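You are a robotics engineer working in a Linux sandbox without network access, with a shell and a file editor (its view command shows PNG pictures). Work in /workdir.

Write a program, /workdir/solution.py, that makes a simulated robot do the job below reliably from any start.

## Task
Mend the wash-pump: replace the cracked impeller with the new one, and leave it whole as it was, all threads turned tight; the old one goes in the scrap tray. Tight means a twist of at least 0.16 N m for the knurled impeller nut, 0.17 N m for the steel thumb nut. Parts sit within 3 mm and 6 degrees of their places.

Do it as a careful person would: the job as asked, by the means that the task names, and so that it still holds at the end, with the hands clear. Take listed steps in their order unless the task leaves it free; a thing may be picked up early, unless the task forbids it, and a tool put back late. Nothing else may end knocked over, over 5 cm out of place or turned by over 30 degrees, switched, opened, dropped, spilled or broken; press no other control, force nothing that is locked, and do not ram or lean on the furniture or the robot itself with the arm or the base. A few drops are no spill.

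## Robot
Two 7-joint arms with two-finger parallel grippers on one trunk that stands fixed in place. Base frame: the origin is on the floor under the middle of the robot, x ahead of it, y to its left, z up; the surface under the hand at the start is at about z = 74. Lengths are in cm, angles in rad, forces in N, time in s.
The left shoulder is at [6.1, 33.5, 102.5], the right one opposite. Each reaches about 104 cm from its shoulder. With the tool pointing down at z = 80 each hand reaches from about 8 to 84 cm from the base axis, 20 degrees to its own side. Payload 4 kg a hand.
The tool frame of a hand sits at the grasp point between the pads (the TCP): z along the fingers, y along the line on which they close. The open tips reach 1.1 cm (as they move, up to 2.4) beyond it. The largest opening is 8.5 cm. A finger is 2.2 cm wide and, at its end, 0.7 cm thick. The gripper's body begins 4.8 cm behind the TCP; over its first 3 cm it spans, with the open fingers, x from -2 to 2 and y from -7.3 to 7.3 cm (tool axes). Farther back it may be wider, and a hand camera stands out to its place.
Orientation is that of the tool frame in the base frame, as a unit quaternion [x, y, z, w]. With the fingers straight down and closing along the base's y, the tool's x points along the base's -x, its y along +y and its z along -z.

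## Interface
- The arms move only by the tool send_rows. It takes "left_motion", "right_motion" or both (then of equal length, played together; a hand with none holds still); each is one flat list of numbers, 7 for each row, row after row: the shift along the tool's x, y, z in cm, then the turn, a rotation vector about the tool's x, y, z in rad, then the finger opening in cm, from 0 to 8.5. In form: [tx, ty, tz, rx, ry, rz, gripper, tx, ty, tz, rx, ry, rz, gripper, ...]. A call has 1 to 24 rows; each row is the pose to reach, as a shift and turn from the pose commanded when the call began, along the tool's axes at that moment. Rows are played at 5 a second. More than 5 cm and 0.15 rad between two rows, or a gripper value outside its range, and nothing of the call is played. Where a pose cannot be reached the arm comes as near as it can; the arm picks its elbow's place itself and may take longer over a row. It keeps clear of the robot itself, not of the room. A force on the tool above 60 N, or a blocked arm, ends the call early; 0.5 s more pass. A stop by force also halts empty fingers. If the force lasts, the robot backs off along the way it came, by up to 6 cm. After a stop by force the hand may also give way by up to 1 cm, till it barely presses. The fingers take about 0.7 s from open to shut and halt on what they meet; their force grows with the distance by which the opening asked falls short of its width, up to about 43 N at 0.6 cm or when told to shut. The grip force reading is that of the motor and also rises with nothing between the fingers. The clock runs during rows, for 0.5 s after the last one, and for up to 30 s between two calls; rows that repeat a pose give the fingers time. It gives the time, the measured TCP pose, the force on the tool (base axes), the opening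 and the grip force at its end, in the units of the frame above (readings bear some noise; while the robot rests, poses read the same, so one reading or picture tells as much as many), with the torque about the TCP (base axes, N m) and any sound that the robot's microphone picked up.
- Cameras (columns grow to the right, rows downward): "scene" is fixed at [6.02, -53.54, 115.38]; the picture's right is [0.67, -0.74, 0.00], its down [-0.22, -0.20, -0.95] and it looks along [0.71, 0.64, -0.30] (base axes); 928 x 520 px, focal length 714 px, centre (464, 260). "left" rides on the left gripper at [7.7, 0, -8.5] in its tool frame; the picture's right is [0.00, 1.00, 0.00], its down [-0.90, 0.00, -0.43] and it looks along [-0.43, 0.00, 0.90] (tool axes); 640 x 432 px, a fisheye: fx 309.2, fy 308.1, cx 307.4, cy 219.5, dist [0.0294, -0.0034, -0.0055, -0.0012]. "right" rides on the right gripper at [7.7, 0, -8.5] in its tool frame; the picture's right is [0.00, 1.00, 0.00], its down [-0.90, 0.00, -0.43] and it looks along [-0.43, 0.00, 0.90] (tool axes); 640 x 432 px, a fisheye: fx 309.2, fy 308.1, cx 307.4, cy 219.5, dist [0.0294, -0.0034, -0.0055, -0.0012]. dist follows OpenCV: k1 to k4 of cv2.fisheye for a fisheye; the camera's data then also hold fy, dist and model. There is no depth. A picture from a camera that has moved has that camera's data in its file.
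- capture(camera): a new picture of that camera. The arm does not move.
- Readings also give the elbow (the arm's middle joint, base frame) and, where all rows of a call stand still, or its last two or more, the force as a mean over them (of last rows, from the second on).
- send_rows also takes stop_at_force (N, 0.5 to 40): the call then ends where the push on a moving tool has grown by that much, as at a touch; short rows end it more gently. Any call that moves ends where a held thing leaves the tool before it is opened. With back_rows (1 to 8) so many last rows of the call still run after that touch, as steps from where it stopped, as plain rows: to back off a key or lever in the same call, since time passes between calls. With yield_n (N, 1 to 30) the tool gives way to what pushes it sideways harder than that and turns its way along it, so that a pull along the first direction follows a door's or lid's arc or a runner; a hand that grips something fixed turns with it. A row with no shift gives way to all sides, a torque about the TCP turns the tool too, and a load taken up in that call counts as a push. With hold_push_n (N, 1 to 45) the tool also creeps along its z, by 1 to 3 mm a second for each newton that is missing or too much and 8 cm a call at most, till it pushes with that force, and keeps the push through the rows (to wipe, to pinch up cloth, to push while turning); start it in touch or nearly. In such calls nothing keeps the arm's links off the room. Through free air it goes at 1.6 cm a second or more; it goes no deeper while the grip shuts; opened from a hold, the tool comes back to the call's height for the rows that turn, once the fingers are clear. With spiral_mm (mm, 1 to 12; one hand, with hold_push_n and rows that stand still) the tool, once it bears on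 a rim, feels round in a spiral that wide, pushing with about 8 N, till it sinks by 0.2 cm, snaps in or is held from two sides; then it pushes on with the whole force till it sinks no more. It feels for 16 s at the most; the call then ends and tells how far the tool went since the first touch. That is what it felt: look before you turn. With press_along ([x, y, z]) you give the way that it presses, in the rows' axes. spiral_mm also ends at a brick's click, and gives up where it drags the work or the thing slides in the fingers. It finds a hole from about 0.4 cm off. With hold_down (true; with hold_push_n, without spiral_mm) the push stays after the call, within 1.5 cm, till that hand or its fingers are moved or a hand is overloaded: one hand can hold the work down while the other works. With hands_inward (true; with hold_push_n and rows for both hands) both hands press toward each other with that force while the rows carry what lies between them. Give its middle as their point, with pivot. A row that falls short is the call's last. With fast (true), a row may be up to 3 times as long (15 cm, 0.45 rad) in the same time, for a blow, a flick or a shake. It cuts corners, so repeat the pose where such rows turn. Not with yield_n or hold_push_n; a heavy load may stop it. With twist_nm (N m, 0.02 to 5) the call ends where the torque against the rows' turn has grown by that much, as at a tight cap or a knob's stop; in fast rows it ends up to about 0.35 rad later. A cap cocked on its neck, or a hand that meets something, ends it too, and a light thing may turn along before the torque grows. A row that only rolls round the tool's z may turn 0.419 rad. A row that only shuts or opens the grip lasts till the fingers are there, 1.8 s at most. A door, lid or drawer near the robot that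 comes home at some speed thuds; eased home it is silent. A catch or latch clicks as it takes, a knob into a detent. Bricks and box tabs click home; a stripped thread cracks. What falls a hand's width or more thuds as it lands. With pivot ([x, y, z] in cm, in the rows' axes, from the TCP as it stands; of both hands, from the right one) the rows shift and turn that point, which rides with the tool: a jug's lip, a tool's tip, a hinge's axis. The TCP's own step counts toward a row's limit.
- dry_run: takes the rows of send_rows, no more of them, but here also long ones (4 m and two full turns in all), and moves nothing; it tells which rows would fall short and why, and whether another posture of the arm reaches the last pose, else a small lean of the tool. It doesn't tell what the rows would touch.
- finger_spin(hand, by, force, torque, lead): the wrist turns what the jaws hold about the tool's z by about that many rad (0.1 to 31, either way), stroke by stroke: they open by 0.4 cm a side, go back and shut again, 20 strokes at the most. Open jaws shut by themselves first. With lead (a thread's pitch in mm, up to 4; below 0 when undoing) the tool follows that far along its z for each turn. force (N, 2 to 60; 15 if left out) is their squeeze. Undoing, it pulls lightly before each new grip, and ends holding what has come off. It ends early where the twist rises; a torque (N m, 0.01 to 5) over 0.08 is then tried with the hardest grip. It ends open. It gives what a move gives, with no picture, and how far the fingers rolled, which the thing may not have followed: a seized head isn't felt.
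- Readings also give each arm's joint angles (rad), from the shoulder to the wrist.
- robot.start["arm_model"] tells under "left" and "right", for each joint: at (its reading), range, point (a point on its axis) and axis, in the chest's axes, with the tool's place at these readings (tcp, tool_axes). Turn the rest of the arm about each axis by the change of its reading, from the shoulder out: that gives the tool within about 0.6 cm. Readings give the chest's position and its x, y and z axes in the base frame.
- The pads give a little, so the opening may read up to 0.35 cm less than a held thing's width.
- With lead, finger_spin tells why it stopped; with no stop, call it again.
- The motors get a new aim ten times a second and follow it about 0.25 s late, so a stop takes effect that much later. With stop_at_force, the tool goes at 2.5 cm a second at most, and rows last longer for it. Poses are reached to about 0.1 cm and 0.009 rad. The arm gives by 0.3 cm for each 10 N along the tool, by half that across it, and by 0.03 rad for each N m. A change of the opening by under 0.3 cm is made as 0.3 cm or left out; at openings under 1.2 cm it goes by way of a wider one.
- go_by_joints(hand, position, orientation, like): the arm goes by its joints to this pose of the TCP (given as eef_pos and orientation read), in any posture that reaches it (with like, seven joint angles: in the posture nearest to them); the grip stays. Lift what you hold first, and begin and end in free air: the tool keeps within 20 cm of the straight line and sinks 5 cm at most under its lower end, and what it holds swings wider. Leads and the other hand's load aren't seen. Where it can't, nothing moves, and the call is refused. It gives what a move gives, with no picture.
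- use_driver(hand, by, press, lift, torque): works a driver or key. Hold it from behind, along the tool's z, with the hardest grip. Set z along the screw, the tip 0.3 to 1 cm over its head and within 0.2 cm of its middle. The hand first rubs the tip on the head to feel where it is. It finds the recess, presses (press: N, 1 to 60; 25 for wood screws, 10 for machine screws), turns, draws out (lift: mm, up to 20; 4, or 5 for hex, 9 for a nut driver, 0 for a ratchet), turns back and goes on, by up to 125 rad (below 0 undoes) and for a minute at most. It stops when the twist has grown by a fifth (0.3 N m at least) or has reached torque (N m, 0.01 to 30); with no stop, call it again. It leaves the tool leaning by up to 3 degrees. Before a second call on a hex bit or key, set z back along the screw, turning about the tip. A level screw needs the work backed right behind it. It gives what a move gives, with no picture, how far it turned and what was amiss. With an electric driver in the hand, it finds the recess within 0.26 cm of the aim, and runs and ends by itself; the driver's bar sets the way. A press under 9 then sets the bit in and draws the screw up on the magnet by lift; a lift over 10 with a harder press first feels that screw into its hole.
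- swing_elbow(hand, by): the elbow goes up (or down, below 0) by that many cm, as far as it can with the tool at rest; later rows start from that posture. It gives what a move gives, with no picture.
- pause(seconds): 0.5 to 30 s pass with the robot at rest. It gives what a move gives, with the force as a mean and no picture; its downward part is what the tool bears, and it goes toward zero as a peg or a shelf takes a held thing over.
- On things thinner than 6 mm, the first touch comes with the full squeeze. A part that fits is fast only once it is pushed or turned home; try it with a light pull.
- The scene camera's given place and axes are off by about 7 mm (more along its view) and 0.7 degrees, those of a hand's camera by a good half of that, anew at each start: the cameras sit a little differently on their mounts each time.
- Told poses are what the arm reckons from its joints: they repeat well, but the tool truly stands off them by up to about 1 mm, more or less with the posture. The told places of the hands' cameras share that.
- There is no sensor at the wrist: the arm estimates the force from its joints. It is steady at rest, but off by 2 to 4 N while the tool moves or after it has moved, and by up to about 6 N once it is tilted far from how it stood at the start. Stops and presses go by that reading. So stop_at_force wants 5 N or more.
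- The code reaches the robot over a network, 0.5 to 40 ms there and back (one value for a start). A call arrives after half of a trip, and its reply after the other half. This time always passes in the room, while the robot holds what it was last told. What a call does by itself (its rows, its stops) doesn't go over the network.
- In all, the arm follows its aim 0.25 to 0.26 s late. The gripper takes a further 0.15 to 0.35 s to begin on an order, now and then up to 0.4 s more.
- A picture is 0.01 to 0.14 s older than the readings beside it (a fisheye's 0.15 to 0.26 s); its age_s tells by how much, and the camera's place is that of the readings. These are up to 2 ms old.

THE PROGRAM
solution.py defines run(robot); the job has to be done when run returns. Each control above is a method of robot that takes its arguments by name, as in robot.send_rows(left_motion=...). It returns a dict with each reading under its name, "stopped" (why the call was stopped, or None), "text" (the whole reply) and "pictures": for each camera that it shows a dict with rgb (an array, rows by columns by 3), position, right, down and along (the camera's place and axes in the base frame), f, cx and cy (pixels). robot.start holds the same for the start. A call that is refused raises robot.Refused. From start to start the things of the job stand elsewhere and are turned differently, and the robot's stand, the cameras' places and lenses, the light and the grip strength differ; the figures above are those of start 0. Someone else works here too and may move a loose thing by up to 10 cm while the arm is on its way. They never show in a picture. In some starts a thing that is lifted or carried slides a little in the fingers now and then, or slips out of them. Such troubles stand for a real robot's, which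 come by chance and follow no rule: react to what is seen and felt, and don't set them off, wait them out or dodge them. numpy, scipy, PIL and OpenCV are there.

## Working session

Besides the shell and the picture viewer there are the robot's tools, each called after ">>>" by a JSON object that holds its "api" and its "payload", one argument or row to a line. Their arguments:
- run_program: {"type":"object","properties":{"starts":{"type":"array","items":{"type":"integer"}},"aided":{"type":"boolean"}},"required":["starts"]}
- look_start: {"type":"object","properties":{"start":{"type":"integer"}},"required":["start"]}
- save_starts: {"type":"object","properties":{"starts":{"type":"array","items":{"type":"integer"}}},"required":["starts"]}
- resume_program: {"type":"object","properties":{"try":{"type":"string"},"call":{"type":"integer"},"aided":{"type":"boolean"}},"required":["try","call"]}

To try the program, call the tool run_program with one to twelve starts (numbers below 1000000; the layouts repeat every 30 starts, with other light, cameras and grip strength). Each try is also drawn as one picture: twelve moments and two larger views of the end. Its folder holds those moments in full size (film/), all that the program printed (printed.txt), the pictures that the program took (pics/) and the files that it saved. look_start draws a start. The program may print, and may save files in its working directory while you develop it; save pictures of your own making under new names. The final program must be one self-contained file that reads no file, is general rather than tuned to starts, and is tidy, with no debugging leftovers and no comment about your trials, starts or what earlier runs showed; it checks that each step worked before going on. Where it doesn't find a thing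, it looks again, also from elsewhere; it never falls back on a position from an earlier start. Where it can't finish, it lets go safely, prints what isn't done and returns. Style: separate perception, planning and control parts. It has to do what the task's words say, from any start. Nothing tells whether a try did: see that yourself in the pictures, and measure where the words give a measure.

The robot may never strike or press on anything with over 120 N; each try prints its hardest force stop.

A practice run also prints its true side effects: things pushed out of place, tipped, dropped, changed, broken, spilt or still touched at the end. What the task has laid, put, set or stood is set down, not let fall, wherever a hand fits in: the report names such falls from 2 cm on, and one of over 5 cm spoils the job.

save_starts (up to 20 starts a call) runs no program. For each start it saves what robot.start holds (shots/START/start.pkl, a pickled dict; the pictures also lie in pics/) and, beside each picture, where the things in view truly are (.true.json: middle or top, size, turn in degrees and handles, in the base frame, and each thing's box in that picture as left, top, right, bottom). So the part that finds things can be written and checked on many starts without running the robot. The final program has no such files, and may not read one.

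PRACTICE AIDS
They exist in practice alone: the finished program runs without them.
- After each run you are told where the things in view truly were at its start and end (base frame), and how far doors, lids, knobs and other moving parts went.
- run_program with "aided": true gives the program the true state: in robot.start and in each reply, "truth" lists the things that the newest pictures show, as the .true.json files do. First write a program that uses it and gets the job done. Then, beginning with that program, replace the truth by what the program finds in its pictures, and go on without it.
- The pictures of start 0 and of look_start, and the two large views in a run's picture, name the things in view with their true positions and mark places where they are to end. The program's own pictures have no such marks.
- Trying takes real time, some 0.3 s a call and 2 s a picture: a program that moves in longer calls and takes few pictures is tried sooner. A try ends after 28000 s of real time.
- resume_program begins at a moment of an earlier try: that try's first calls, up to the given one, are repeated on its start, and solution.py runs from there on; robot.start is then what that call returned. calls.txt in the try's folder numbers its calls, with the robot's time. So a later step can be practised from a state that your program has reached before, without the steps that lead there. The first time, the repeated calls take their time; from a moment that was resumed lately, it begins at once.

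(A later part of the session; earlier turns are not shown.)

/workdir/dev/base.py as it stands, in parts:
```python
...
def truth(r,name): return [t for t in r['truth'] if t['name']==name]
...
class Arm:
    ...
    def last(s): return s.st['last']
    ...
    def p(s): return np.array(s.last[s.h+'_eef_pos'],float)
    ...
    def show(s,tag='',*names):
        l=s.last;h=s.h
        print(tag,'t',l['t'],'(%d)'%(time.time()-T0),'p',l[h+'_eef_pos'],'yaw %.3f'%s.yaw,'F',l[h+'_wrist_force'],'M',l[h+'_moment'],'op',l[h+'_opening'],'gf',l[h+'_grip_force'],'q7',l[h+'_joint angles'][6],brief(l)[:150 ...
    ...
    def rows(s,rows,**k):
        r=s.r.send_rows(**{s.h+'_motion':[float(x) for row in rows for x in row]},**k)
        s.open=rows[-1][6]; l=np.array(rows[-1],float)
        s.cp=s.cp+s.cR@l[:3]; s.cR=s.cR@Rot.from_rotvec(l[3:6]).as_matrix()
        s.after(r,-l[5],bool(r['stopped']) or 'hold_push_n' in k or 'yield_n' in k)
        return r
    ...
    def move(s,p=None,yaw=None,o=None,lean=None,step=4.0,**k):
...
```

```bash
cd /workdir; cat > my/pr.sh <<'EOF'
#!/bin/bash
grep -v '^motor' $1/printed.txt | sed 's/stopped in row \([0-9]*\) (right hand): \(.\{12\}\).*\(as far along as\|measured one\)[ a-z]\{0,2\}/STOP\1 \2 /; s/, /,/g' | cut -c1-${2:-230}
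EOF
chmod +x my/pr.sh; my/pr.sh runs/009_start1
```

```text
collar t 640.6 (338) p [73.12,-11.5,76.43] yaw -1.568 F [-0.6,-0.7,-0.4] M [0.12,0.13,0.03] op 2.16 gf 25.7 q7 1.07  thrust collar[73.2,-11.5,74.4]-172/0
over t 647.6 (349) p [60.17,-15.49,88.83] yaw 0.000 F [0.0,0.4,-1.1] M [-0.04,0.16,0.03] op 2.16 gf 25.8 q7 2.292  thrust collar[60.1,-15.5,86.8]-82/0
try 0.15 0 t 650.6 (353) p [60.29,-15.53,88.53] yaw 0.000 F [0.1,-0.4,0.5] M [0.06,0.14,0.17] op 2.16 gf 25.7 q7 2.293  thrust collar[60.2,-15.6,86.5]-82/0
   -> t 652.5 (355) p [60.27,-15.51,87.54] yaw 0.000 F [0.1,-0.3,0.5] M [0.14,0.2,0.16] op 2.16 gf 25.6 q7 2.286  thrust collar[60.2,-15.6,85.5]-82/1
try 0 0.25 t 656.1 (359) p [60.15,-15.27,88.69] yaw 0.000 F [0.8,0.0,-1.3] M [0.03,0.23,0.13] op 2.16 gf 25.5 q7 2.29  thrust collar[60.0,-15.3,86.6]-82/0
   -> t 658.3 (362) p [60.2,-15.35,87.57] yaw -0.002 F [1.6,-2.6,1.1] M [-0.03,0.21,0.14] op 2.16 gf 25.4 q7 2.283  thrust collar[60.1,-15.4,85.5]-82/0
on t 666.7 (373) p [60.16,-15.44,86.15] yaw 0.000 F [0.4,0.2,0.3] M [-0.01,0.11,0.14] op 2.16 gf 25.3 q7 2.269 STOP20 the force on thrust collar[60.1,-15.5,84.1]-82/0
let go t 667.8 (375) p [60.16,-15.44,86.15] yaw 0.000 F [-0.1,0.2,-0.1] M [-0.03,0.13,0.14] op 3.28 gf 0.0 q7 2.269  new impeller[60.1,-15.5,82.8]-86/0 thrust collar[60.1,-15.5,84.1]-82/0
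knut t 680.6 (388) p [69.97,-6.71,76.48] yaw -1.568 F [0.2,-0.2,0.3] M [-0.1,0.15,0.06] op 2.36 gf 25.1 q7 0.939  knut[70.0,-6.6,74.7]134/0
over t 687.1 (398) p [60.17,-15.56,88.78] yaw 0.100 F [0.5,0.9,0.6] M [-0.15,0.13,0.08] op 2.36 gf 25.3 q7 2.388  knut[60.0,-15.6,86.9]-130/1
try 0.15 0 t 690.0 (402) p [60.31,-15.49,88.69] yaw 0.100 F [0.0,0.1,-0.8] M [-0.01,0.05,0.11] op 2.36 gf 24.6 q7 2.388  knut[60.1,-15.6,86.8]-130/1
   -> t 692.8 (407) p [60.28,-15.44,87.77] yaw 0.100 F [0.2,0.6,-0.6] M [-0.1,-0.01,0.17] op 2.36 gf 24.8 q7 2.382 STOP10 the force on knut[60.1,-15.5,85.9]-131/0
try 0 0.25 t 696.5 (413) p [60.05,-15.25,88.61] yaw 0.102 F [0.0,0.0,0.0] M [-0.06,0.07,0.03] op 2.32 gf 24.3 q7 2.382  knut[59.9,-15.3,86.7]-132/0
   -> t 698.7 (417) p [60.08,-15.24,88.13] yaw 0.102 F [0.1,0.4,1.4] M [-0.13,0.12,0.03] op 2.32 gf 24.1 q7 2.379 STOP8 the force on  knut[59.9,-15.3,86.2]-132/0
spiral t 719.9 (466) p [60.33,-15.45,87.65] yaw 0.108 F [5.4,1.1,5.6] M [0.1,0.16,0.11] op 2.28 gf 22.5 q7 2.398 the right tool went since the first touch: [0.0,0.0,-0.1] knut[60.1,-15.5,85.9]-137/0
.1,0.16,0.11]
right_opening: 2.28
right_grip_force: 22.5
right_joint angles: [-0.145,0.988,-1.019,1.265,0.829,1.309,2.398]
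right_elbow: [40.41,-38.81,126.09]
right joints allow a turn about the tool's z of: [6.283,-0.698]
the right tool went since the first touch: [0.0,0.0,-0.1]
chest position: [0.01,0.02,102.49]
chest axes: [[1.0,0.0,0.0],[0.0,1.0,-0.0001],[0.0,0.0001,1.0]]
screw t 726.3 (485) p [60.14,-15.27,87.51] yaw -5.282 F [10.2,6.6,0.9] M [0.13,-0.43,0.04] op 2.28 gf 22.4 q7 -1.791  knut[60.1,-15.5,85.8]-86/0
screw t 738.6 (507) p [59.66,-16.0,87.0] yaw -5.292 F [1.7,-5.2,0.0] M [0.12,0.11,0.13] op 2.36 gf 25.4 q7 -1.866  knut[59.9,-15.7,85.7]73/0
screw t 750.6 (526) p [59.75,-15.86,86.86] yaw -5.293 F [3.9,-3.0,-0.1] M [0.01,0.27,0.1] op 2.28 gf 20.7 q7 -1.869  knut[59.9,-15.7,85.6]127/0
screw t 761.9 (543) p [59.75,-15.83,86.71] yaw -5.291 F [3.5,-2.5,-0.4] M [0.07,-0.13,0.02] op 2.36 gf 25.1 q7 -1.868  knut[59.9,-15.7,85.5]178/0
screw t 773.5 (563) p [59.82,-15.75,86.62] yaw -5.291 F [2.8,-1.9,-0.4] M [0.12,0.0,0.04] op 2.28 gf 23.3 q7 -1.826  knut[59.9,-15.7,85.4]-125/0
screw t 785.1 (581) p [59.69,-15.9,86.47] yaw -5.293 F [0.6,-3.8,-0.9] M [0.14,0.16,0.02] op 2.36 gf 24.8 q7 -1.868  knut[59.9,-15.7,85.3]-76/0
creep t 792.3 (588) p [59.56,-15.55,86.49] yaw -0.285 F [-0.8,1.6,-0.3] M [-0.14,0.13,0.26] op 2.36 gf 25.4 q7 2.087  motor[59.9,-15.7,80.0]-83/0 knut[59.9,-15.7,85.3]-98/0
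creep t 793.1 (590) p [59.62,-15.42,86.47] yaw -0.690 F [2.0,3.4,-0.6] M [0.34,0.09,0.16] op 2.36 gf 25.3 q7 1.84  motor[59.9,-15.7,80.0]-83/0 knut[59.9,-15.7,85.3]-121/0
creep t 793.9 (592) p [59.75,-15.3,86.47] yaw -1.087 F [4.0,6.9,-0.7] M [0.04,-0.03,0.07] op 2.36 gf 24.9 q7 1.611  motor[59.9,-15.7,80.0]-83/0 knut[59.9,-15.7,85.3]-144/0
creep t 794.7 (594) p [59.88,-15.27,86.46] yaw -1.485 F [6.8,5.1,-0.2] M [0.26,0.19,0.0] op 2.36 gf 25.0 q7 1.391  motor[59.9,-15.7,80.0]-83/0 knut[59.9,-15.7,85.3]-166/0
creep t 795.5 (596) p [59.97,-15.3,86.45] yaw -1.882 F [8.8,7.3,-1.0] M [0.16,0.12,0.22] op 2.36 gf 25.0 q7 1.162  motor[59.9,-15.7,80.0]-83/0 knut[59.9,-15.7,85.3]172/0
creep t 796.3 (598) p [60.01,-15.46,86.47] yaw -2.288 F [9.3,4.4,-1.5] M [0.21,0.04,0.05] op 2.28 gf 22.9 q7 0.92  motor[59.9,-15.7,80.0]-83/0 knut[59.9,-15.7,85.3]155/0
creep t 797.2 (600) p [60.03,-15.54,86.46] yaw -2.686 F [10.2,3.9,-0.8] M [0.02,0.19,0.02] op 2.28 gf 22.8 q7 0.672  motor[59.9,-15.7,80.0]-83/0 knut[59.8,-15.7,85.3]132/0
creep t 798.0 (603) p [60.05,-15.6,86.47] yaw -3.092 F [10.6,2.7,-0.6] M [0.12,0.25,0.06] op 2.28 gf 22.6 q7 0.387  motor[59.9,-15.7,80.0]-83/0 knut[59.8,-15.7,85.2]109/0
creep t 799.0 (606) p [59.99,-15.68,86.45] yaw -3.487 F [8.8,0.3,-0.6] M [0.32,-0.01,0.03] op 2.28 gf 22.8 q7 0.031  motor[59.8,-15.7,80.0]-83/0 knut[59.8,-15.7,85.2]87/0
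creep t 799.9 (609) p [60.0,-15.75,86.43] yaw -3.887 F [10.3,-0.4,0.4] M [-0.01,0.14,0.11] op 2.28 gf 22.5 q7 -0.342  motor[59.9,-15.7,80.0]-83/0 knut[59.9,-15.7,85.2]64/0
creep t 800.8 (611) p [59.94,-15.8,86.4] yaw -4.288 F [9.5,0.3,-1.3] M [-0.06,0.38,-0.06] op 2.28 gf 22.8 q7 -0.719  motor[59.9,-15.7,80.0]-83/0 knut[59.9,-15.7,85.2]41/0
creep t 801.7 (614) p [59.87,-15.83,86.39] yaw -4.687 F [6.1,-1.5,-0.2] M [-0.06,0.16,0.03] op 2.28 gf 22.7 q7 -1.094  motor[59.9,-15.7,80.0]-83/0 knut[59.9,-15.7,85.2]19/0
open t 803.3 (617) p [59.88,-15.83,86.4] yaw -4.687 F [0.5,-0.6,-0.1] M [0.07,0.22,0.04] op 3.28 gf 0.0 q7 -1.096  knut[59.9,-15.7,85.2]19/0
creep t 809.2 (623) p [59.56,-15.55,86.45] yaw -0.289 F [-0.2,1.3,0.8] M [0.1,-0.05,0.09] op 2.36 gf 24.7 q7 2.073  motor[59.9,-15.7,80.0]-83/0 knut[59.9,-15.7,85.2]-5/0
creep t 810.0 (625) p [59.62,-15.44,86.45] yaw -0.692 F [2.3,3.5,-0.3] M [-0.13,0.27,0.12] op 2.36 gf 24.6 q7 1.827  motor[59.9,-15.7,80.0]-83/0 knut[59.9,-15.7,85.2]-28/0
creep t 810.9 (627) p [59.72,-15.37,86.44] yaw -1.089 F [3.3,4.9,-1.1] M [0.41,0.06,0.12] op 2.36 gf 25.4 q7 1.599  motor[59.9,-15.7,80.0]-83/0 knut[59.9,-15.7,85.2]-51/0
creep t 811.7 (629) p [59.85,-15.32,86.43] yaw -1.493 F [5.6,5.6,-0.4] M [0.24,0.07,0.22] op 2.36 gf 24.8 q7 1.368  motor[59.9,-15.7,80.0]-83/0 knut[59.9,-15.7,85.2]-74/0
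creep t 812.5 (631) p [59.95,-15.34,86.45] yaw -1.887 F [7.7,4.8,-0.6] M [0.28,0.06,0.14] op 2.36 gf 25.3 q7 1.148  motor[59.9,-15.7,80.0]-83/0 knut[59.9,-15.7,85.2]-97/0
creep t 813.3 (633) p [60.01,-15.41,86.46] yaw -2.288 F [7.2,4.0,-1.0] M [0.24,-0.19,-0.01] op 2.36 gf 25.4 q7 0.909  motor[59.9,-15.7,80.0]-83/0 knut[59.8,-15.7,85.2]-120/0
creep t 814.2 (635) p [60.01,-15.56,86.45] yaw -2.684 F [7.4,2.5,-1.2] M [0.2,-0.09,0.15] op 2.36 gf 26.0 q7 0.663  motor[59.9,-15.7,80.0]-83/0 knut[59.9,-15.7,85.1]-138/0
creep t 815.0 (637) p [59.68,-15.61,86.46] yaw -3.090 F [2.6,0.2,-0.4] M [0.24,-0.04,0.07] op 2.28 gf 22.1 q7 0.382  motor[59.9,-15.7,80.0]-83/0 knut[59.9,-15.7,85.1]-142/0
creep t 816.0 (640) p [59.58,-15.52,86.49] yaw -3.485 F [0.5,2.5,-0.5] M [0.31,0.07,0.29] op 2.36 gf 25.7 q7 0.019  motor[59.9,-15.7,80.0]-83/0 knut[59.9,-15.7,85.1]-148/0
creep t 817.0 (642) p [59.63,-15.42,86.53] yaw -3.880 F [2.8,4.9,1.2] M [0.04,0.24,0.4] op 2.28 gf 22.3 q7 -0.344  motor[59.9,-15.7,80.0]-83/0 knut[59.9,-15.7,85.1]-148/0
creep t 817.9 (645) p [59.74,-15.38,86.57] yaw -4.280 F [3.1,4.3,0.2] M [0.15,-0.08,0.21] op 2.36 gf 25.2 q7 -0.716  motor[59.9,-15.7,80.0]-83/0 knut[59.9,-15.7,85.1]-149/0
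creep t 818.9 (647) p [59.86,-15.51,86.61] yaw -4.681 F [5.9,3.9,-0.6] M [-0.06,-0.02,0.46] op 2.36 gf 24.9 q7 -1.096  motor[59.9,-15.7,80.0]-83/0 knut[59.9,-15.7,85.1]-149/0
open t 820.5 (650) p [59.86,-15.5,86.62] yaw -4.681 F [-0.2,0.9,-0.1] M [-0.14,0.01,0.19] op 3.35 gf 0.0 q7 -1.1  knut[59.9,-15.7,85.1]-149/0
slip 2.2 t 826.1 (655) p [59.53,-15.61,86.47] yaw -0.182 F [-0.2,0.0,0.7] M [0.0,0.05,0.17] op 2.32 gf 20.3 q7 2.128  motor[59.9,-15.7,80.0]-83/0 knut[59.9,-15.7,85.1]-149/0
slip 2.2 t 827.1 (658) p [59.59,-15.74,86.54] yaw -0.394 F [-1.7,0.8,0.3] M [-0.04,-0.02,0.05] op 3.2 gf 0.1 q7 1.943 STOP1 the held thi otor[59.9,-15.7,80.0]-83/0 knut[59.9,-15.7,85.1]-160/0
open t 828.2 (660) p [59.57,-15.76,86.56] yaw -0.394 F [-1.2,0.6,-0.2] M [-0.06,-0.07,0.04] op 3.28 gf 0.0 q7 1.943  knut[59.9,-15.7,85.1]-160/0
slip 2.0 t 830.1 (663) p [59.59,-15.44,86.54] yaw -0.688 F [1.4,3.9,0.4] M [0.03,0.06,0.0] op 2.36 gf 16.6 q7 1.765  motor[59.9,-15.7,80.0]-83/0 knut[59.9,-15.7,85.1]-160/0
slip 2.0 t 831.5 (668) p [59.61,-15.37,86.55] yaw -0.889 F [1.7,4.4,-0.9] M [0.17,-0.17,-0.04] op 2.28 gf 19.5 q7 1.59  motor[59.9,-15.7,80.0]-83/0 knut[59.9,-15.7,85.1]-160/0
open t 833.1 (673) p [59.61,-15.36,86.55] yaw -0.889 F [-0.8,-0.8,-1.0] M [0.09,-0.11,-0.09] op 3.28 gf 0.0 q7 1.588  knut[59.9,-15.7,85.1]-160/0
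slip 1.75 t 834.6 (676) p [59.71,-15.31,86.54] yaw -1.184 F [3.5,6.0,-0.1] M [0.1,0.13,0.27] op 2.28 gf 21.1 q7 1.431  motor[59.9,-15.7,80.0]-83/0 knut[59.9,-15.7,85.1]-175/0
slip 1.75 t 835.3 (679) p [59.81,-15.45,86.54] yaw -1.381 F [4.3,2.6,-1.3] M [0.12,0.0,0.25] op 2.36 gf 23.6 q7 1.262  motor[59.9,-15.7,80.0]-83/0 knut[59.9,-15.7,85.1]-176/0
open t 836.9 (681) p [59.81,-15.45,86.55] yaw -1.381 F [-0.1,-0.5,-1.4] M [0.09,0.11,-0.03] op 3.35 gf 0.1 q7 1.262  knut[59.9,-15.7,85.1]-176/0
slip 1.4 t 839.0 (685) p [59.86,-15.6,86.55] yaw -1.694 F [4.9,2.7,-0.8] M [-0.01,0.09,0.11] op 2.32 gf 41.8 q7 1.086  motor[59.9,-15.7,80.0]-83/0 knut[59.9,-15.7,85.1]-176/0
slip 1.4 t 839.7 (688) p [59.83,-15.73,86.55] yaw -1.880 F [2.9,1.2,0.8] M [-0.05,0.17,0.2] op 2.28 gf 40.5 q7 0.93  motor[59.9,-15.7,80.0]-83/0 knut[59.9,-15.7,85.1]-177/0
open t 841.2 (692) p [59.83,-15.73,86.55] yaw -1.882 F [0.3,0.5,-0.6] M [-0.1,0.29,0.03] op 3.28 gf 0.0 q7 0.927  knut[59.9,-15.7,85.1]-177/0
slip 0 t 842.8 (695) p [59.72,-15.83,86.56] yaw -2.181 F [3.2,-0.5,0.0] M [0.06,0.16,0.44] op 2.36 gf 42.8 q7 0.77  motor[59.9,-15.7,80.0]-83/0 knut[59.9,-15.7,85.1]-177/0
slip 0 t 843.5 (697) p [59.65,-15.83,86.56] yaw -2.394 F [1.3,-1.8,-0.8] M [-0.15,0.23,0.09] op 2.32 gf 42.5 q7 0.583  motor[59.9,-15.7,80.0]-83/0 knut[59.9,-15.7,85.1]-177/0
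open t 844.7 (700) p [59.6,-15.71,86.56] yaw -2.394 F [-0.7,-0.7,0.1] M [0.05,0.06,-0.01] op 3.28 gf 0.2 q7 0.579  knut[59.9,-15.7,85.1]-177/0
```

```bash
cd /workdir; df -h . | tail -1; cat > dev/s1.py <<'EOF'
def run(robot):
    st={'last':robot.start}
    A=Arm(robot,'right',st); L=Arm(robot,'left',st)
    q7=robot.start['right_joint angles'][6]
    A.yaw+=2*math.pi*round((q7-2.5-A.yaw)/2/math.pi)
    print('q',robot.start['right_joint angles'],robot.start['left_joint angles'],A.yaw,L.yaw)
    log=[]
    def pic(X,tag):
        X.rows([[0,0,0,0,0,0,X.open]]); r=X.pic(); p=r['pictures'][X.h]
        log.append(dict(tag=tag,hand=X.h,cam=[float(x) for x in p['position']],pos=X.last[X.h+'_eef_pos'],quat=X.last[X.h+'_orientation'],o=X.last[X.h+'_opening'],q=X.last[X.h+'_joint angles'],truth=r['truth']))
        json.dump(log,open('log.json','w')); X.show(tag)
        return r
    L.move([45,32,110],L.yaw); pic(L,'left')
    A.move([56,-32,106],-0.15 if A.yaw>-3 else -6.0); A.move(yaw=-0.15); pic(A,'s1')
    A.move([56,-2,106],-0.0); r=pic(A,'s2')
    c=np.array(truth(robot.start,'pump cover')[0]['centre'])
    sh=np.array([6.1,-33.5]); d=c[:2]-sh; n=np.linalg.norm(d); q=sh+d*min(1,65/n)
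    az=math.atan2(d[1],d[0])
    for k,yaw in enumerate((az-0.4,az-1.8,az-3.3,az-4.9)):
        A.move([q[0],q[1],97-k*0.7],yaw); r=pic(A,'c%d'%k)
    print(A.last['text'])
    imp=truth(r,'new impeller') or truth(robot.start,'new impeller')
    if imp:
        m=np.array(imp[0]['centre']); d=m[:2]-sh; n=np.linalg.norm(d); q=sh+d*min(1,67/n)
        A.move([q[0],q[1],96],-1.57); pic(A,'imp')
EOF
cat dev/base.py dev/s1.py > solution.py
```

```text
/dev/vda        252G  1.7G   80G   3% /
```

>>> {"api": "run_program", "payload": {
  "starts": [0,1,2,3,4,5,6,7,8,9,10,11],
  "aided": true
}}

```text
start 0: the program ran to its end; ended at 27 s after 26 calls; force stops 0; side effects: none; picture: runs/010_start0/film.png
truly, at the start (base frame, cm): wash pump motor middle [69.9, -7.0, 80.8], turned -147.0 degrees; new impeller middle [64.1, -7.9, 74.9], turned -107.0 degrees; diffuser ring middle [70.1, -6.8, 83.4], turned -147.0 degrees; pump cover middle [70.6, -6.7, 87.0], turned -147.0 degrees; steel thumb nut middle [73.5, -11.5, 85.7], turned -147.0 degrees; steel thumb nut middle [73.0, -1.5, 85.1], turned -147.0 degrees; steel thumb nut middle [64.6, -6.9, 86.3], turned -147.0 degrees; scrap top [65.7, 14.5, 74.4], turned -57.0 degrees; scrap tray middle [65.7, 14.5, 75.4], turned -57.0 degrees
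truly, at the end (base frame, cm): wash pump motor middle [69.9, -7.0, 80.8], turned -147.0 degrees; new impeller middle [64.1, -7.9, 74.9], turned -107.0 degrees; diffuser ring middle [70.1, -6.8, 83.4], turned -147.0 degrees; pump cover middle [70.6, -6.7, 87.0], turned -147.0 degrees; knurled impeller nut middle [70.4, -6.6, 86.0], turned -147.0 degrees; steel thumb nut middle [73.5, -11.5, 85.7], turned -147.0 degrees; steel thumb nut middle [73.0, -1.5, 85.1], turned -147.0 degrees; steel thumb nut middle [64.6, -6.9, 86.3], turned -147.0 degrees; scrap top [65.7, 14.5, 74.4], turned -57.0 degrees; scrap tray middle [65.7, 14.5, 75.4], turned -57.0 degrees; wash pump leaflet middle [93.5, 7.8, 87.3], turned -95.0 degrees
q [-0.515, 0.525, -1.19, 1.396, 0.487, 1.534, 2.503] [0.192, 0.344, -0.476, 1.262, 0.155, 1.573, 2.499] 0.0 -0.0019999993333337336
left t 2.5 (3) p [44.97, 32.02, 109.99] yaw -0.002 F [-2.6, -0.8, 1.0] M [0.28, -0.31, 0.01] op 8.53 gf 0.1 q7 3.046  
s1 t 5.2 (7) p [55.94, -32.0, 105.94] yaw -0.144 F [0.9, -1.0, 0.1] M [0.14, 0.27, 0.01] op 8.53 gf 0.0 q7 2.548  
s2 t 8.1 (11) p [55.95, -2.03, 105.98] yaw -0.004 F [-0.3, -1.1, -0.1] M [0.19, 0.08, 0.04] op 8.53 gf 0.0 q7 2.272  
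c0 t 10.2 (14) p [66.06, -8.59, 96.94] yaw 0.000 F [-0.9, -0.7, 0.5] M [0.05, -0.02, 0.03] op 8.53 gf 0.0 q7 2.492  
c1 t 13.6 (18) p [66.08, -8.53, 96.33] yaw -1.404 F [-1.3, 0.6, 0.5] M [-0.03, -0.01, 0.02] op 8.53 gf 0.0 q7 1.134  
c2 t 17.1 (22) p [66.08, -8.6, 95.59] yaw -2.905 F [-1.0, 0.1, 0.5] M [0.09, -0.08, 0.07] op 8.53 gf 0.0 q7 -0.302  
c3 t 20.8 (26) p [66.08, -8.53, 94.94] yaw -4.507 F [0.8, -0.7, 0.1] M [0.14, 0.22, 0.0] op 8.53 gf 0.0 q7 -1.817  
t: 20.8
left_eef_pos: [44.97, 32.01, 109.98]
left_orientation: [0.001, 1.0, 0.0, 0.0]
left_wrist_force: [-1.5, -1.8, 2.0]
left_mean force: [-1.51, -1.77, 1.97]
left_moment: [0.38, -0.12, -0.02]
left_opening: 8.53
left_grip_force: 0.1
left_joint angles: [-0.267, 0.206, -0.367, 1.47, 0.073, 1.482, 3.046]
left_elbow: [13.89, 35.81, 143.69]
right_eef_pos: [66.08, -8.53, 94.94]
right_orientation: [0.776, -0.631, 0.0, -0.001]
right_wrist_force: [0.8, -0.7, 0.1]
right_mean force: [0.82, -0.61, 0.11]
right_moment: [0.14, 0.22, 0.0]
right_opening: 8.53
right_grip_force: 0.0
right_joint angles: [0.321, 0.929, -0.199, 0.716, 0.159, 1.504, -1.817]
right_elbow: [38.11, -22.89, 127.79]
right joints allow a turn about the tool's z of: [1.396, -5.061]
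chest position: [0.01, -0.01, 102.47]
chest axes: [[1.0, 0.0, 0.0], [0.0, 1.0, 0.0], [0.0, 0.0, 1.0]]
imp t 27.0 (32) p [64.08, -7.86, 96.03] yaw -1.569 F [-0.9, -0.1, 0.1] M [0.14, -0.01, -0.04] op 8.53 gf 0.0 q7 0.902

start 1: the program ran to its end; ended at 29 s after 26 calls; force stops 0; side effects: none; picture: runs/010_start1/film.png
truly, at the start (base frame, cm): wash pump motor middle [60.1, -15.5, 80.0], turned -83.0 degrees; new impeller middle [60.4, -30.4, 74.9], turned -86.0 degrees; diffuser ring middle [60.1, -15.5, 82.6], turned -83.0 degrees; pump cover middle [60.4, -15.5, 86.2], turned -83.0 degrees; steel thumb nut middle [65.9, -14.8, 84.9], turned -83.0 degrees; steel thumb nut middle [56.7, -10.8, 84.9], turned -83.0 degrees; steel thumb nut middle [57.8, -20.8, 84.9], turned -83.0 degrees; scrap top [80.1, 12.3, 74.4], turned -73.0 degrees
truly, at the end (base frame, cm): wash pump motor middle [60.1, -15.5, 80.0], turned -83.0 degrees; new impeller middle [60.4, -30.4, 74.9], turned -86.0 degrees; diffuser ring middle [60.1, -15.5, 82.6], turned -83.0 degrees; pump cover middle [60.4, -15.5, 86.2], turned -83.0 degrees; knurled impeller nut middle [60.1, -15.5, 85.1], turned -83.0 degrees; steel thumb nut middle [65.9, -14.8, 84.9], turned -83.0 degrees; steel thumb nut middle [56.7, -10.8, 84.9], turned -83.0 degrees; steel thumb nut middle [57.8, -20.8, 84.9], turned -83.0 degrees; scrap top [80.1, 12.3, 74.4], turned -73.0 degrees; wash pump leaflet middle [89.8, -26.4, 87.3], turned -101.0 degrees
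q [-0.714, 0.572, -1.389, 1.51, 0.56, 1.524, 2.47] [0.075, 0.346, -0.621, 1.283, 0.199, 1.574, 2.475] -0.0020000013333317333 -0.0019999993333337336
left t 2.5 (3) p [44.95, 32.08, 110.02] yaw -0.002 F [-0.2, -0.7, 0.5] M [0.07, -0.06, 0.17] op 8.53 gf 0.0 q7 3.007  
s1 t 5.1 (7) p [55.96, -31.98, 105.95] yaw -0.148 F [-1.0, -0.3, -0.2] M [0.02, -0.05, -0.01] op 8.53 gf 0.1 q7 2.478  
s2 t 9.5 (11) p [55.95, -1.97, 105.96] yaw 0.000 F [-1.2, -1.5, 0.0] M [0.35, -0.06, 0.11] op 8.53 gf 0.0 q7 2.244  
c0 t 11.8 (14) p [60.39, -15.46, 96.95] yaw -0.076 F [-0.4, -0.6, -0.3] M [0.05, 0.09, 0.08] op 8.53 gf 0.1 q7 2.286  
c1 t 15.1 (18) p [60.4, -15.46, 96.26] yaw -1.479 F [0.5, -0.3, 0.1] M [0.07, 0.25, 0.13] op 8.53 gf 0.1 q7 1.005  
c2 t 18.6 (22) p [60.41, -15.45, 95.58] yaw -2.981 F [0.3, -1.2, -1.0] M [0.15, 0.1, 0.15] op 8.53 gf 0.1 q7 -0.344  
c3 t 22.3 (26) p [60.39, -15.44, 94.87] yaw -4.576 F [-0.5, 0.3, 0.9] M [-0.13, 0.06, 0.09] op 8.53 gf 0.0 q7 -1.785  
t: 22.3
left_eef_pos: [44.95, 32.05, 110.03]
left_orientation: [0.001, 1.0, 0.0, 0.0]
left_wrist_force: [0.7, -0.5, 0.2]
left_mean force: [0.75, -0.57, 0.13]
left_moment: [0.06, 0.08, 0.14]
left_opening: 8.53
left_grip_force: 0.1
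left_joint angles: [-0.389, 0.222, -0.525, 1.464, 0.11, 1.485, 3.007]
left_elbow: [14.01, 37.01, 143.61]
right_eef_pos: [60.39, -15.44, 94.87]
right_orientation: [0.753, -0.657, 0.001, -0.001]
right_wrist_force: [-0.5, 0.3, 0.9]
right_mean force: [-0.62, 0.25, 0.91]
right_moment: [-0.13, 0.06, 0.09]
right_opening: 8.53
right_grip_force: 0.0
right_joint angles: [0.264, 0.7, -0.091, 1.162, 0.061, 1.279, -1.785]
right_elbow: [32.21, -26.51, 134.68]
right joints allow a turn about the tool's z of: [1.745, -5.411]
chest position: [0.01, 0.01, 102.49]
chest axes: [[1.0, 0.0, 0.0], [0.0, 1.0, 0.0], [0.0, 0.0, 1.0]]
imp t 28.7 (33) p [60.4, -30.34, 95.99] yaw -1.568 F [-0.7, 0.2, -0.4] M [0.06, 0.0, 0.24] op 8.53 gf 0.1 q7 1.15

start 2: the program ran to its end; ended at 28 s after 26 calls; force stops 0; side effects: none; picture: runs/010_start2/film.png
truly, at the start (base frame, cm): wash pump motor middle [69.0, -22.0, 80.0], turned -96.0 degrees; new impeller middle [71.1, -39.2, 74.9], turned -81.0 degrees; diffuser ring middle [69.0, -22.0, 82.6], turned -96.0 degrees; pump cover middle [69.3, -22.0, 86.2], turned -96.0 degrees; steel thumb nut middle [74.8, -22.6, 84.9], turned -96.0 degrees; steel thumb nut middle [66.7, -16.7, 84.9], turned -96.0 degrees; steel thumb nut middle [65.6, -26.7, 84.9], turned -96.0 degrees; scrap top [74.3, 5.1, 74.4], turned -79.0 degrees
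truly, at the end (base frame, cm): wash pump motor middle [69.0, -22.0, 80.0], turned -96.0 degrees; new impeller middle [71.1, -39.2, 74.9], turned -81.0 degrees; diffuser ring middle [69.0, -22.0, 82.6], turned -96.0 degrees; pump cover middle [69.3, -22.0, 86.2], turned -96.0 degrees; knurled impeller nut middle [69.0, -22.0, 85.1], turned -96.0 degrees; steel thumb nut middle [74.8, -22.6, 84.9], turned -96.0 degrees; steel thumb nut middle [66.7, -16.7, 84.9], turned -96.0 degrees; steel thumb nut middle [65.6, -26.7, 84.9], turned -96.0 degrees; scrap top [74.3, 5.1, 74.4], turned -79.0 degrees; wash pump leaflet middle [94.8, -25.2, 87.3], turned -89.0 degrees
q [-0.871, 0.649, -1.58, 1.606, 0.648, 1.548, 2.414] [0.829, 0.323, 0.068, 1.243, -0.023, 1.578, 2.374] 0.0 0.0019999993333337336
left t 3.2 (3) p [44.93, 32.06, 109.99] yaw 0.002 F [1.7, -0.2, -0.7] M [-0.15, -0.03, 0.08] op 8.52 gf 0.0 q7 3.061  
s1 t 5.9 (7) p [56.0, -31.95, 106.02] yaw -0.150 F [-0.2, 0.0, 4.1] M [-0.18, -0.17, 0.23] op 8.52 gf 0.0 q7 2.419  
s2 t 8.8 (10) p [56.02, -1.93, 105.96] yaw -0.002 F [-0.4, -1.4, 2.7] M [0.06, -0.06, 0.17] op 8.52 gf 0.1 q7 2.213  
c0 t 11.5 (13) p [69.3, -22.0, 97.01] yaw -0.220 F [-1.1, -1.1, 4.3] M [0.18, -0.07, 0.05] op 8.52 gf 0.0 q7 2.423  
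c1 t 14.7 (17) p [69.26, -22.0, 96.29] yaw -1.622 F [0.8, -1.9, 3.8] M [0.15, 0.08, 0.16] op 8.52 gf 0.0 q7 1.054  
c2 t 18.1 (21) p [69.33, -22.01, 95.61] yaw -3.122 F [0.3, -1.0, 3.0] M [0.01, 0.11, 0.07] op 8.52 gf 0.0 q7 -0.387  
c3 t 21.8 (25) p [69.32, -22.02, 94.91] yaw -4.719 F [0.2, -2.0, 4.5] M [0.15, -0.01, 0.07] op 8.52 gf 0.0 q7 -1.897  
t: 21.8
left_eef_pos: [44.95, 32.03, 110.0]
left_orientation: [-0.001, 1.0, 0.0, 0.0]
left_wrist_force: [1.6, -0.6, -0.3]
left_mean force: [1.46, -0.4, -0.35]
left_moment: [0.03, 0.2, -0.03]
left_opening: 8.52
left_grip_force: 0.1
left_joint angles: [-0.204, 0.199, -0.283, 1.471, 0.056, 1.48, 3.06]
left_elbow: [13.81, 35.21, 143.79]
right_eef_pos: [69.32, -22.02, 94.91]
right_orientation: [-0.705, 0.71, -0.001, -0.001]
right_wrist_force: [0.2, -2.0, 4.5]
right_mean force: [0.18, -1.95, 4.41]
right_moment: [0.15, -0.01, 0.07]
right_opening: 8.52
right_grip_force: 0.0
right_joint angles: [0.035, 0.935, -0.424, 0.747, 0.339, 1.508, -1.897]
right_elbow: [39.7, -32.4, 127.71]
right joints allow a turn about the tool's z of: [1.222, -5.236]
chest position: [-0.01, 0.02, 102.49]
chest axes: [[1.0, 0.0, 0.0], [0.0, 1.0, 0.0], [0.0, 0.0, 1.0]]
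imp t 28.4 (31) p [71.16, -39.17, 96.03] yaw -1.571 F [0.2, 0.2, 4.0] M [-0.04, -0.1, 0.04] op 8.52 gf 0.1 q7 1.401

start 3: the program ran to its end; ended at 22 s after 22 calls; force stops 0; side effects: none; picture: runs/010_start3/film.png
truly, at the start (base frame, cm): wash pump motor middle [65.4, -23.6, 80.8], turned -32.0 degrees; diffuser ring middle [65.1, -23.4, 83.4], turned -32.0 degrees; pump cover middle [64.9, -23.0, 87.0], turned -32.0 degrees; steel thumb nut middle [67.9, -18.3, 85.7], turned -32.0 degrees; steel thumb nut middle [59.1, -23.1, 85.1], turned -32.0 degrees; steel thumb nut middle [67.6, -28.4, 86.3], turned -32.0 degrees; scrap top [70.2, 6.9, 74.4], turned 53.0 degrees; scrap tray middle [70.2, 6.9, 75.4], turned 53.0 degrees
truly, at the end (base frame, cm): wash pump motor middle [65.4, -23.6, 80.8], turned -32.0 degrees; diffuser ring middle [65.1, -23.4, 83.4], turned -32.0 degrees; pump cover middle [64.9, -23.0, 87.0], turned -32.0 degrees; knurled impeller nut middle [64.8, -23.3, 86.0], turned -32.0 degrees; steel thumb nut middle [67.9, -18.3, 85.7], turned -32.0 degrees; steel thumb nut middle [59.1, -23.1, 85.1], turned -32.0 degrees; steel thumb nut middle [67.6, -28.4, 86.3], turned -32.0 degrees; scrap top [70.2, 6.9, 74.4], turned 53.0 degrees; wash pump leaflet middle [90.9, -20.3, 87.3], turned -89.0 degrees; scrap tray middle [70.2, 6.9, 75.4], turned 53.0 degrees
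q [-0.911, 0.585, -1.573, 1.541, 0.583, 1.595, 2.496] [0.456, 0.681, -0.272, 0.845, 0.169, 1.632, 2.482] -0.002004005333307648 0.0020000013333317333
left t 3.1 (3) p [44.99, 32.01, 110.0] yaw 0.002 F [1.2, 1.1, -1.2] M [-0.21, 0.01, 0.09] op 8.5 gf 0.1 q7 3.07  
s1 t 6.2 (7) p [56.0, -31.97, 105.99] yaw -0.152 F [-3.7, -0.3, 0.0] M [0.04, -0.56, 0.01] op 8.5 gf 0.1 q7 2.438  
s2 t 9.1 (10) p [56.01, -1.99, 106.0] yaw 0.000 F [-1.7, 0.0, 0.6] M [0.0, -0.23, 0.05] op 8.5 gf 0.1 q7 2.225  
c0 t 11.8 (14) p [64.88, -22.99, 96.99] yaw -0.220 F [-0.4, -0.8, 0.7] M [0.08, -0.03, 0.06] op 8.5 gf 0.0 q7 2.311  
c1 t 15.1 (18) p [64.9, -22.98, 96.3] yaw -1.623 F [-0.7, -0.5, 0.7] M [0.14, -0.01, 0.07] op 8.5 gf 0.0 q7 0.993  
c2 t 18.7 (22) p [64.92, -23.0, 95.62] yaw -3.120 F [-1.3, 0.9, 0.3] M [-0.17, -0.16, 0.18] op 8.5 gf 0.1 q7 -0.377  
c3 t 22.4 (26) p [64.94, -22.93, 94.9] yaw -4.721 F [-2.3, 0.7, -0.8] M [-0.11, -0.39, -0.01] op 8.5 gf 0.1 q7 -1.831  
t: 22.4
left_eef_pos: [44.99, 32.01, 110.0]
left_orientation: [-0.001, 1.0, -0.001, 0.001]
left_wrist_force: [-0.2, 0.6, -0.5]
left_mean force: [0.06, 0.57, -0.5]
left_moment: [-0.16, -0.11, 0.01]
left_opening: 8.5
left_grip_force: 0.0
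left_joint angles: [-0.175, 0.194, -0.244, 1.475, 0.045, 1.477, 3.07]
left_elbow: [13.69, 34.93, 143.8]
right_eef_pos: [64.94, -22.93, 94.9]
right_orientation: [-0.704, 0.71, 0.002, -0.002]
right_wrist_force: [-2.3, 0.7, -0.8]
right_mean force: [-2.31, 0.74, -0.74]
right_moment: [-0.11, -0.39, -0.01]
right_opening: 8.5
right_grip_force: 0.1
right_joint angles: [0.08, 0.78, -0.195, 1.018, 0.14, 1.36, -1.831]
right_elbow: [35.51, -31.21, 132.5]
right joints allow a turn about the tool's z of: [1.396, -5.411]
chest position: [-0.01, -0.01, 102.5]
chest axes: [[1.0, 0.0, 0.0], [0.0, 1.0, 0.0], [0.0, 0.0, 1.0]]

start 4: the program ran to its end; ended at 30 s after 26 calls; force stops 0; side effects: none; picture: runs/010_start4/film.png
truly, at the start (base frame, cm): wash pump motor middle [70.2, -17.2, 80.0], turned -123.0 degrees; new impeller middle [62.8, -41.9, 74.9], turned -107.0 degrees; diffuser ring middle [70.2, -17.2, 82.6], turned -123.0 degrees; pump cover middle [70.4, -17.3, 86.2], turned -123.0 degrees; steel thumb nut middle [75.0, -20.3, 84.9], turned -123.0 degrees; steel thumb nut middle [70.5, -11.4, 84.9], turned -123.0 degrees; steel thumb nut middle [65.0, -19.9, 84.9], turned -123.0 degrees; scrap top [74.5, 7.1, 74.4], turned -87.0 degrees
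truly, at the end (base frame, cm): wash pump motor middle [70.2, -17.2, 80.0], turned -123.0 degrees; new impeller middle [62.8, -41.9, 74.9], turned -107.0 degrees; diffuser ring middle [70.2, -17.2, 82.6], turned -123.0 degrees; pump cover middle [70.4, -17.3, 86.2], turned -123.0 degrees; steel thumb nut middle [75.0, -20.3, 84.9], turned -123.0 degrees; steel thumb nut middle [70.5, -11.4, 84.9], turned -123.0 degrees; steel thumb nut middle [65.0, -19.9, 84.9], turned -123.0 degrees; wash pump leaflet middle [93.8, -33.1, 87.3], turned -92.0 degrees
truly, parts that move: white mailer left lid wing turns from 90 (shut) to 0 (open) degrees: 0 at the start, 0 to 0 on the way, 0 at the end
q [-0.887, 0.466, -1.445, 1.431, 0.464, 1.639, 2.632] [0.145, 0.358, -0.543, 1.344, 0.183, 1.489, 2.468] 0.0 -0.0019999993333337336
left t 4.0 (4) p [44.92, 31.98, 110.02] yaw -0.002 F [-0.1, 0.5, 1.5] M [0.09, -0.14, -0.08] op 8.51 gf 0.0 q7 3.025  
s1 t 6.7 (7) p [56.01, -31.97, 106.03] yaw -0.150 F [-0.3, -0.4, -0.4] M [0.0, 0.03, 0.09] op 8.51 gf 0.0 q7 2.496  
s2 t 11.0 (12) p [55.99, -2.02, 106.02] yaw -0.002 F [-1.3, 1.6, 0.8] M [-0.21, -0.01, 0.09] op 8.51 gf 0.0 q7 2.253  
c0 t 13.8 (16) p [69.17, -17.61, 97.02] yaw -0.156 F [-0.2, 0.2, 0.8] M [0.03, -0.04, 0.1] op 8.51 gf 0.0 q7 2.475  
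c1 t 17.0 (20) p [69.22, -17.59, 96.32] yaw -1.554 F [-0.4, -0.5, 0.5] M [0.04, -0.22, 0.13] op 8.51 gf 0.3 q7 1.114  
c2 t 20.5 (25) p [69.2, -17.6, 95.56] yaw -3.052 F [0.3, -0.1, 1.6] M [0.11, 0.09, 0.16] op 8.51 gf 0.0 q7 -0.325  
c3 t 24.1 (29) p [69.14, -17.6, 94.97] yaw -4.652 F [-0.2, -1.4, -0.1] M [0.18, 0.08, 0.09] op 8.51 gf 0.1 q7 -1.843  
t: 24.1
left_eef_pos: [44.97, 32.03, 110.03]
left_orientation: [0.001, 1.0, 0.0, 0.0]
left_wrist_force: [-0.4, 0.4, 1.5]
left_mean force: [-0.45, 0.35, 1.5]
left_moment: [0.13, -0.13, 0.02]
left_opening: 8.51
left_grip_force: 0.0
left_joint angles: [-0.326, 0.211, -0.443, 1.468, 0.091, 1.482, 3.026]
left_elbow: [13.9, 36.32, 143.68]
right_eef_pos: [69.14, -17.6, 94.97]
right_orientation: [0.728, -0.685, 0.0, -0.002]
right_wrist_force: [-0.2, -1.4, -0.1]
right_mean force: [-0.19, -1.47, -0.05]
right_moment: [0.18, 0.08, 0.09]
right_opening: 8.51
right_grip_force: 0.1
right_joint angles: [0.145, 0.941, -0.295, 0.703, 0.236, 1.515, -1.843]
right_elbow: [39.61, -28.62, 127.4]
right joints allow a turn about the tool's z of: [1.396, -5.061]
chest position: [-0.0, -0.01, 102.48]
chest axes: [[1.0, 0.0, 0.0], [0.0, 1.0, 0.0], [0.0, 0.0, 1.0]]
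imp t 30.4 (35) p [62.85, -41.85, 96.0] yaw -1.574 F [0.3, 0.4, 0.1] M [0.02, 0.06, 0.06] op 8.51 gf 0.1 q7 1.295

start 5: the program ran to its end; ended at 40 s after 28 calls; force stops 0; side effects: none; picture: runs/010_start5/film.png
truly, at the start (base frame, cm): wash pump motor middle [65.7, -28.3, 80.0], turned -109.0 degrees; new impeller middle [68.2, -42.6, 74.9], turned -105.0 degrees; diffuser ring middle [65.7, -28.3, 82.6], turned -109.0 degrees; pump cover middle [65.9, -28.4, 86.2], turned -109.0 degrees; steel thumb nut middle [71.2, -30.2, 84.9], turned -109.0 degrees; steel thumb nut middle [64.6, -22.6, 84.9], turned -109.0 degrees; steel thumb nut middle [61.3, -32.1, 84.9], turned -109.0 degrees; scrap top [66.5, 1.7, 74.4], turned -143.0 degrees; scrap tray middle [66.5, 1.7, 75.4], turned -143.0 degrees
truly, at the end (base frame, cm): wash pump motor middle [65.7, -28.3, 80.0], turned -109.0 degrees; new impeller middle [68.2, -42.6, 74.9], turned -105.0 degrees; diffuser ring middle [65.7, -28.3, 82.6], turned -109.0 degrees; pump cover middle [65.9, -28.4, 86.2], turned -109.0 degrees; knurled impeller nut middle [65.7, -28.3, 85.1], turned -109.0 degrees; steel thumb nut middle [71.2, -30.2, 84.9], turned -109.0 degrees; steel thumb nut middle [64.6, -22.6, 84.9], turned -109.0 degrees; steel thumb nut middle [61.3, -32.1, 84.9], turned -109.0 degrees; scrap top [66.5, 1.7, 74.4], turned -143.0 degrees; wash pump leaflet middle [95.5, -24.6, 87.3], turned -94.0 degrees
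q [0.098, 0.403, 0.75, 1.447, -0.274, 1.398, -2.48] [0.436, 0.328, -0.44, 1.464, 0.14, 1.379, 2.26] -6.283185307179586 -0.0
left t 4.4 (4) p [44.98, 32.02, 109.98] yaw 0.000 F [1.6, -0.9, -1.2] M [0.22, 0.2, -0.08] op 8.52 gf 0.0 q7 3.072  
s1 t 17.0 (15) p [56.04, -31.96, 106.01] yaw -0.152 F [2.7, 1.7, -0.4] M [-0.17, 0.55, 0.0] op 8.52 gf 0.0 q7 2.731  
s2 t 19.9 (19) p [55.94, -1.97, 105.95] yaw -0.002 F [0.2, 0.3, 0.8] M [-0.08, 0.05, -0.1] op 8.52 gf 0.1 q7 2.379  
c0 t 22.8 (23) p [65.92, -28.39, 96.97] yaw -0.311 F [-0.7, 1.9, 0.5] M [-0.31, 0.04, -0.03] op 8.52 gf 0.0 q7 2.531  
c1 t 26.1 (27) p [65.92, -28.41, 96.3] yaw -1.715 F [-0.3, 0.2, 0.7] M [-0.08, -0.1, -0.12] op 8.52 gf 0.1 q7 1.246  
c2 t 29.6 (32) p [65.9, -28.39, 95.63] yaw -3.216 F [0.8, -1.0, -0.4] M [0.16, 0.29, 0.29] op 8.52 gf 0.1 q7 -0.115  
c3 t 33.2 (36) p [65.87, -28.38, 94.85] yaw -4.816 F [1.4, 1.4, -0.7] M [-0.44, 0.22, -0.11] op 8.52 gf 0.0 q7 -1.567  
t: 33.2
left_eef_pos: [44.97, 31.98, 110.01]
left_orientation: [0.0, 1.0, -0.001, 0.0]
left_wrist_force: [1.5, -0.2, -0.1]
left_mean force: [1.4, -0.3, -0.12]
left_moment: [0.03, 0.07, -0.01]
left_opening: 8.52
left_grip_force: 0.0
left_joint angles: [-0.173, 0.195, -0.244, 1.471, 0.047, 1.48, 3.07]
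left_elbow: [13.78, 34.89, 143.79]
right_eef_pos: [65.87, -28.38, 94.85]
right_orientation: [-0.67, 0.743, 0.001, 0.0]
right_wrist_force: [1.4, 1.4, -0.7]
right_mean force: [1.38, 1.41, -0.7]
right_moment: [-0.44, 0.22, -0.11]
right_opening: 8.52
right_grip_force: 0.0
right_joint angles: [0.26, 0.789, 0.422, 1.026, -0.304, 1.382, -1.567]
right_elbow: [35.2, -25.79, 131.91]
right joints allow a turn about the tool's z of: [1.745, -5.236]
chest position: [0.01, -0.01, 102.49]
chest axes: [[1.0, 0.0, 0.0], [0.0, 1.0, 0.0], [0.0, 0.0, 1.0]]
imp t 39.9 (42) p [68.27, -42.55, 96.0] yaw -1.574 F [-0.5, 1.1, -1.6] M [-0.16, 0.14, -0.13] op 8.52 gf 0.1 q7 1.623

start 6: the program ran to its end; ended at 40 s after 28 calls; force stops 0; side effects: none; picture: runs/010_start6/film.png
truly, at the start (base frame, cm): wash pump motor middle [73.3, -31.7, 80.3], turned -123.0 degrees; new impeller middle [77.7, -39.6, 74.9], turned -125.0 degrees; diffuser ring middle [73.2, -31.6, 82.9], turned -123.0 degrees; pump cover middle [73.2, -31.6, 86.5], turned -123.0 degrees; knurled impeller nut middle [73.0, -31.5, 85.5], turned -123.0 degrees; steel thumb nut middle [77.9, -34.7, 85.5], turned -123.0 degrees; steel thumb nut middle [73.4, -25.8, 85.0], turned -123.0 degrees; steel thumb nut middle [67.9, -34.1, 85.0], turned -123.0 degrees; scrap top [76.0, -8.3, 74.4], turned 111.0 degrees; scrap tray middle [76.0, -8.3, 75.4], turned 111.0 degrees
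truly, at the end (base frame, cm): wash pump motor middle [73.3, -31.7, 80.3], turned -123.0 degrees; new impeller middle [77.7, -39.6, 74.9], turned -125.0 degrees; diffuser ring middle [73.2, -31.6, 82.9], turned -123.0 degrees; pump cover middle [73.2, -31.6, 86.5], turned -123.0 degrees; knurled impeller nut middle [73.0, -31.5, 85.5], turned -123.0 degrees; steel thumb nut middle [77.9, -34.7, 85.5], turned -123.0 degrees; steel thumb nut middle [73.4, -25.8, 85.0], turned -123.0 degrees; steel thumb nut middle [67.9, -34.1, 85.0], turned -123.0 degrees; cracked impeller middle [73.1, -31.6, 83.1], turned -123.0 degrees; scrap top [76.0, -8.3, 74.4], turned 111.0 degrees; wash pump leaflet middle [97.2, -26.6, 87.3], turned -90.0 degrees; scrap tray middle [76.0, -8.3, 75.4], turned 111.0 degrees
q [0.22, 0.59, 0.869, 1.311, -0.445, 1.436, -2.522] [0.414, 0.681, -0.372, 0.747, 0.237, 1.744, 2.475] -6.285185308512918 -0.0020000013333317333
left t 3.0 (3) p [44.94, 32.02, 110.0] yaw -0.002 F [-0.1, 0.5, -1.9] M [-0.1, -0.11, 0.04] op 8.53 gf 0.0 q7 3.046  
s1 t 16.6 (16) p [56.02, -31.96, 106.0] yaw -0.152 F [0.5, 1.6, -1.4] M [-0.13, -0.07, 0.05] op 8.53 gf 0.1 q7 2.796  
s2 t 19.5 (19) p [55.97, -1.93, 105.95] yaw -0.004 F [-0.6, 0.9, -1.9] M [-0.12, -0.15, -0.01] op 8.53 gf 0.1 q7 2.421  
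c0 t 22.6 (23) p [71.07, -31.6, 97.0] yaw -0.368 F [0.8, 0.1, -1.2] M [0.09, 0.08, 0.04] op 8.53 gf 0.0 q7 2.628  
c1 t 25.8 (27) p [71.14, -31.59, 96.32] yaw -1.768 F [-0.1, 0.6, -1.1] M [0.02, -0.08, -0.05] op 8.53 gf 0.1 q7 1.299  
c2 t 29.3 (32) p [71.13, -31.67, 95.58] yaw -3.274 F [-0.1, -2.3, -1.0] M [0.36, -0.13, 0.1] op 8.53 gf 0.1 q7 -0.124  
c3 t 33.0 (36) p [71.03, -31.61, 94.89] yaw -4.870 F [0.2, 0.4, -1.2] M [-0.15, -0.08, 0.09] op 8.53 gf 0.1 q7 -1.627  
t: 33.0
left_eef_pos: [44.95, 32.0, 110.0]
left_orientation: [0.001, 1.0, 0.001, 0.0]
left_wrist_force: [0.1, 0.5, -1.0]
left_mean force: [0.0, 0.39, -1.06]
left_moment: [-0.12, -0.03, 0.12]
left_opening: 8.53
left_grip_force: 0.0
left_joint angles: [-0.258, 0.204, -0.358, 1.471, 0.073, 1.48, 3.044]
left_elbow: [13.9, 35.71, 143.69]
right_eef_pos: [71.03, -31.61, 94.89]
right_orientation: [-0.649, 0.76, 0.0, 0.001]
right_wrist_force: [0.2, 0.4, -1.2]
right_mean force: [-0.02, 0.31, -1.28]
right_moment: [-0.15, -0.08, 0.09]
right_opening: 8.53
right_grip_force: 0.1
right_joint angles: [0.131, 0.932, 0.358, 0.717, -0.286, 1.525, -1.627]
right_elbow: [39.69, -29.11, 127.4]
right joints allow a turn about the tool's z of: [1.571, -5.061]
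chest position: [-0.01, 0.0, 102.5]
chest axes: [[1.0, 0.0, 0.0], [0.0, 1.0, 0.0], [0.0, 0.0, 1.0]]
imp t 39.8 (42) p [72.86, -39.18, 95.97] yaw -1.571 F [0.5, 0.6, -1.0] M [-0.03, 0.01, 0.06] op 8.53 gf 0.1 q7 1.623

start 7: the program ran to its end; ended at 30 s after 26 calls; force stops 0; side effects: none; picture: runs/010_start7/film.png
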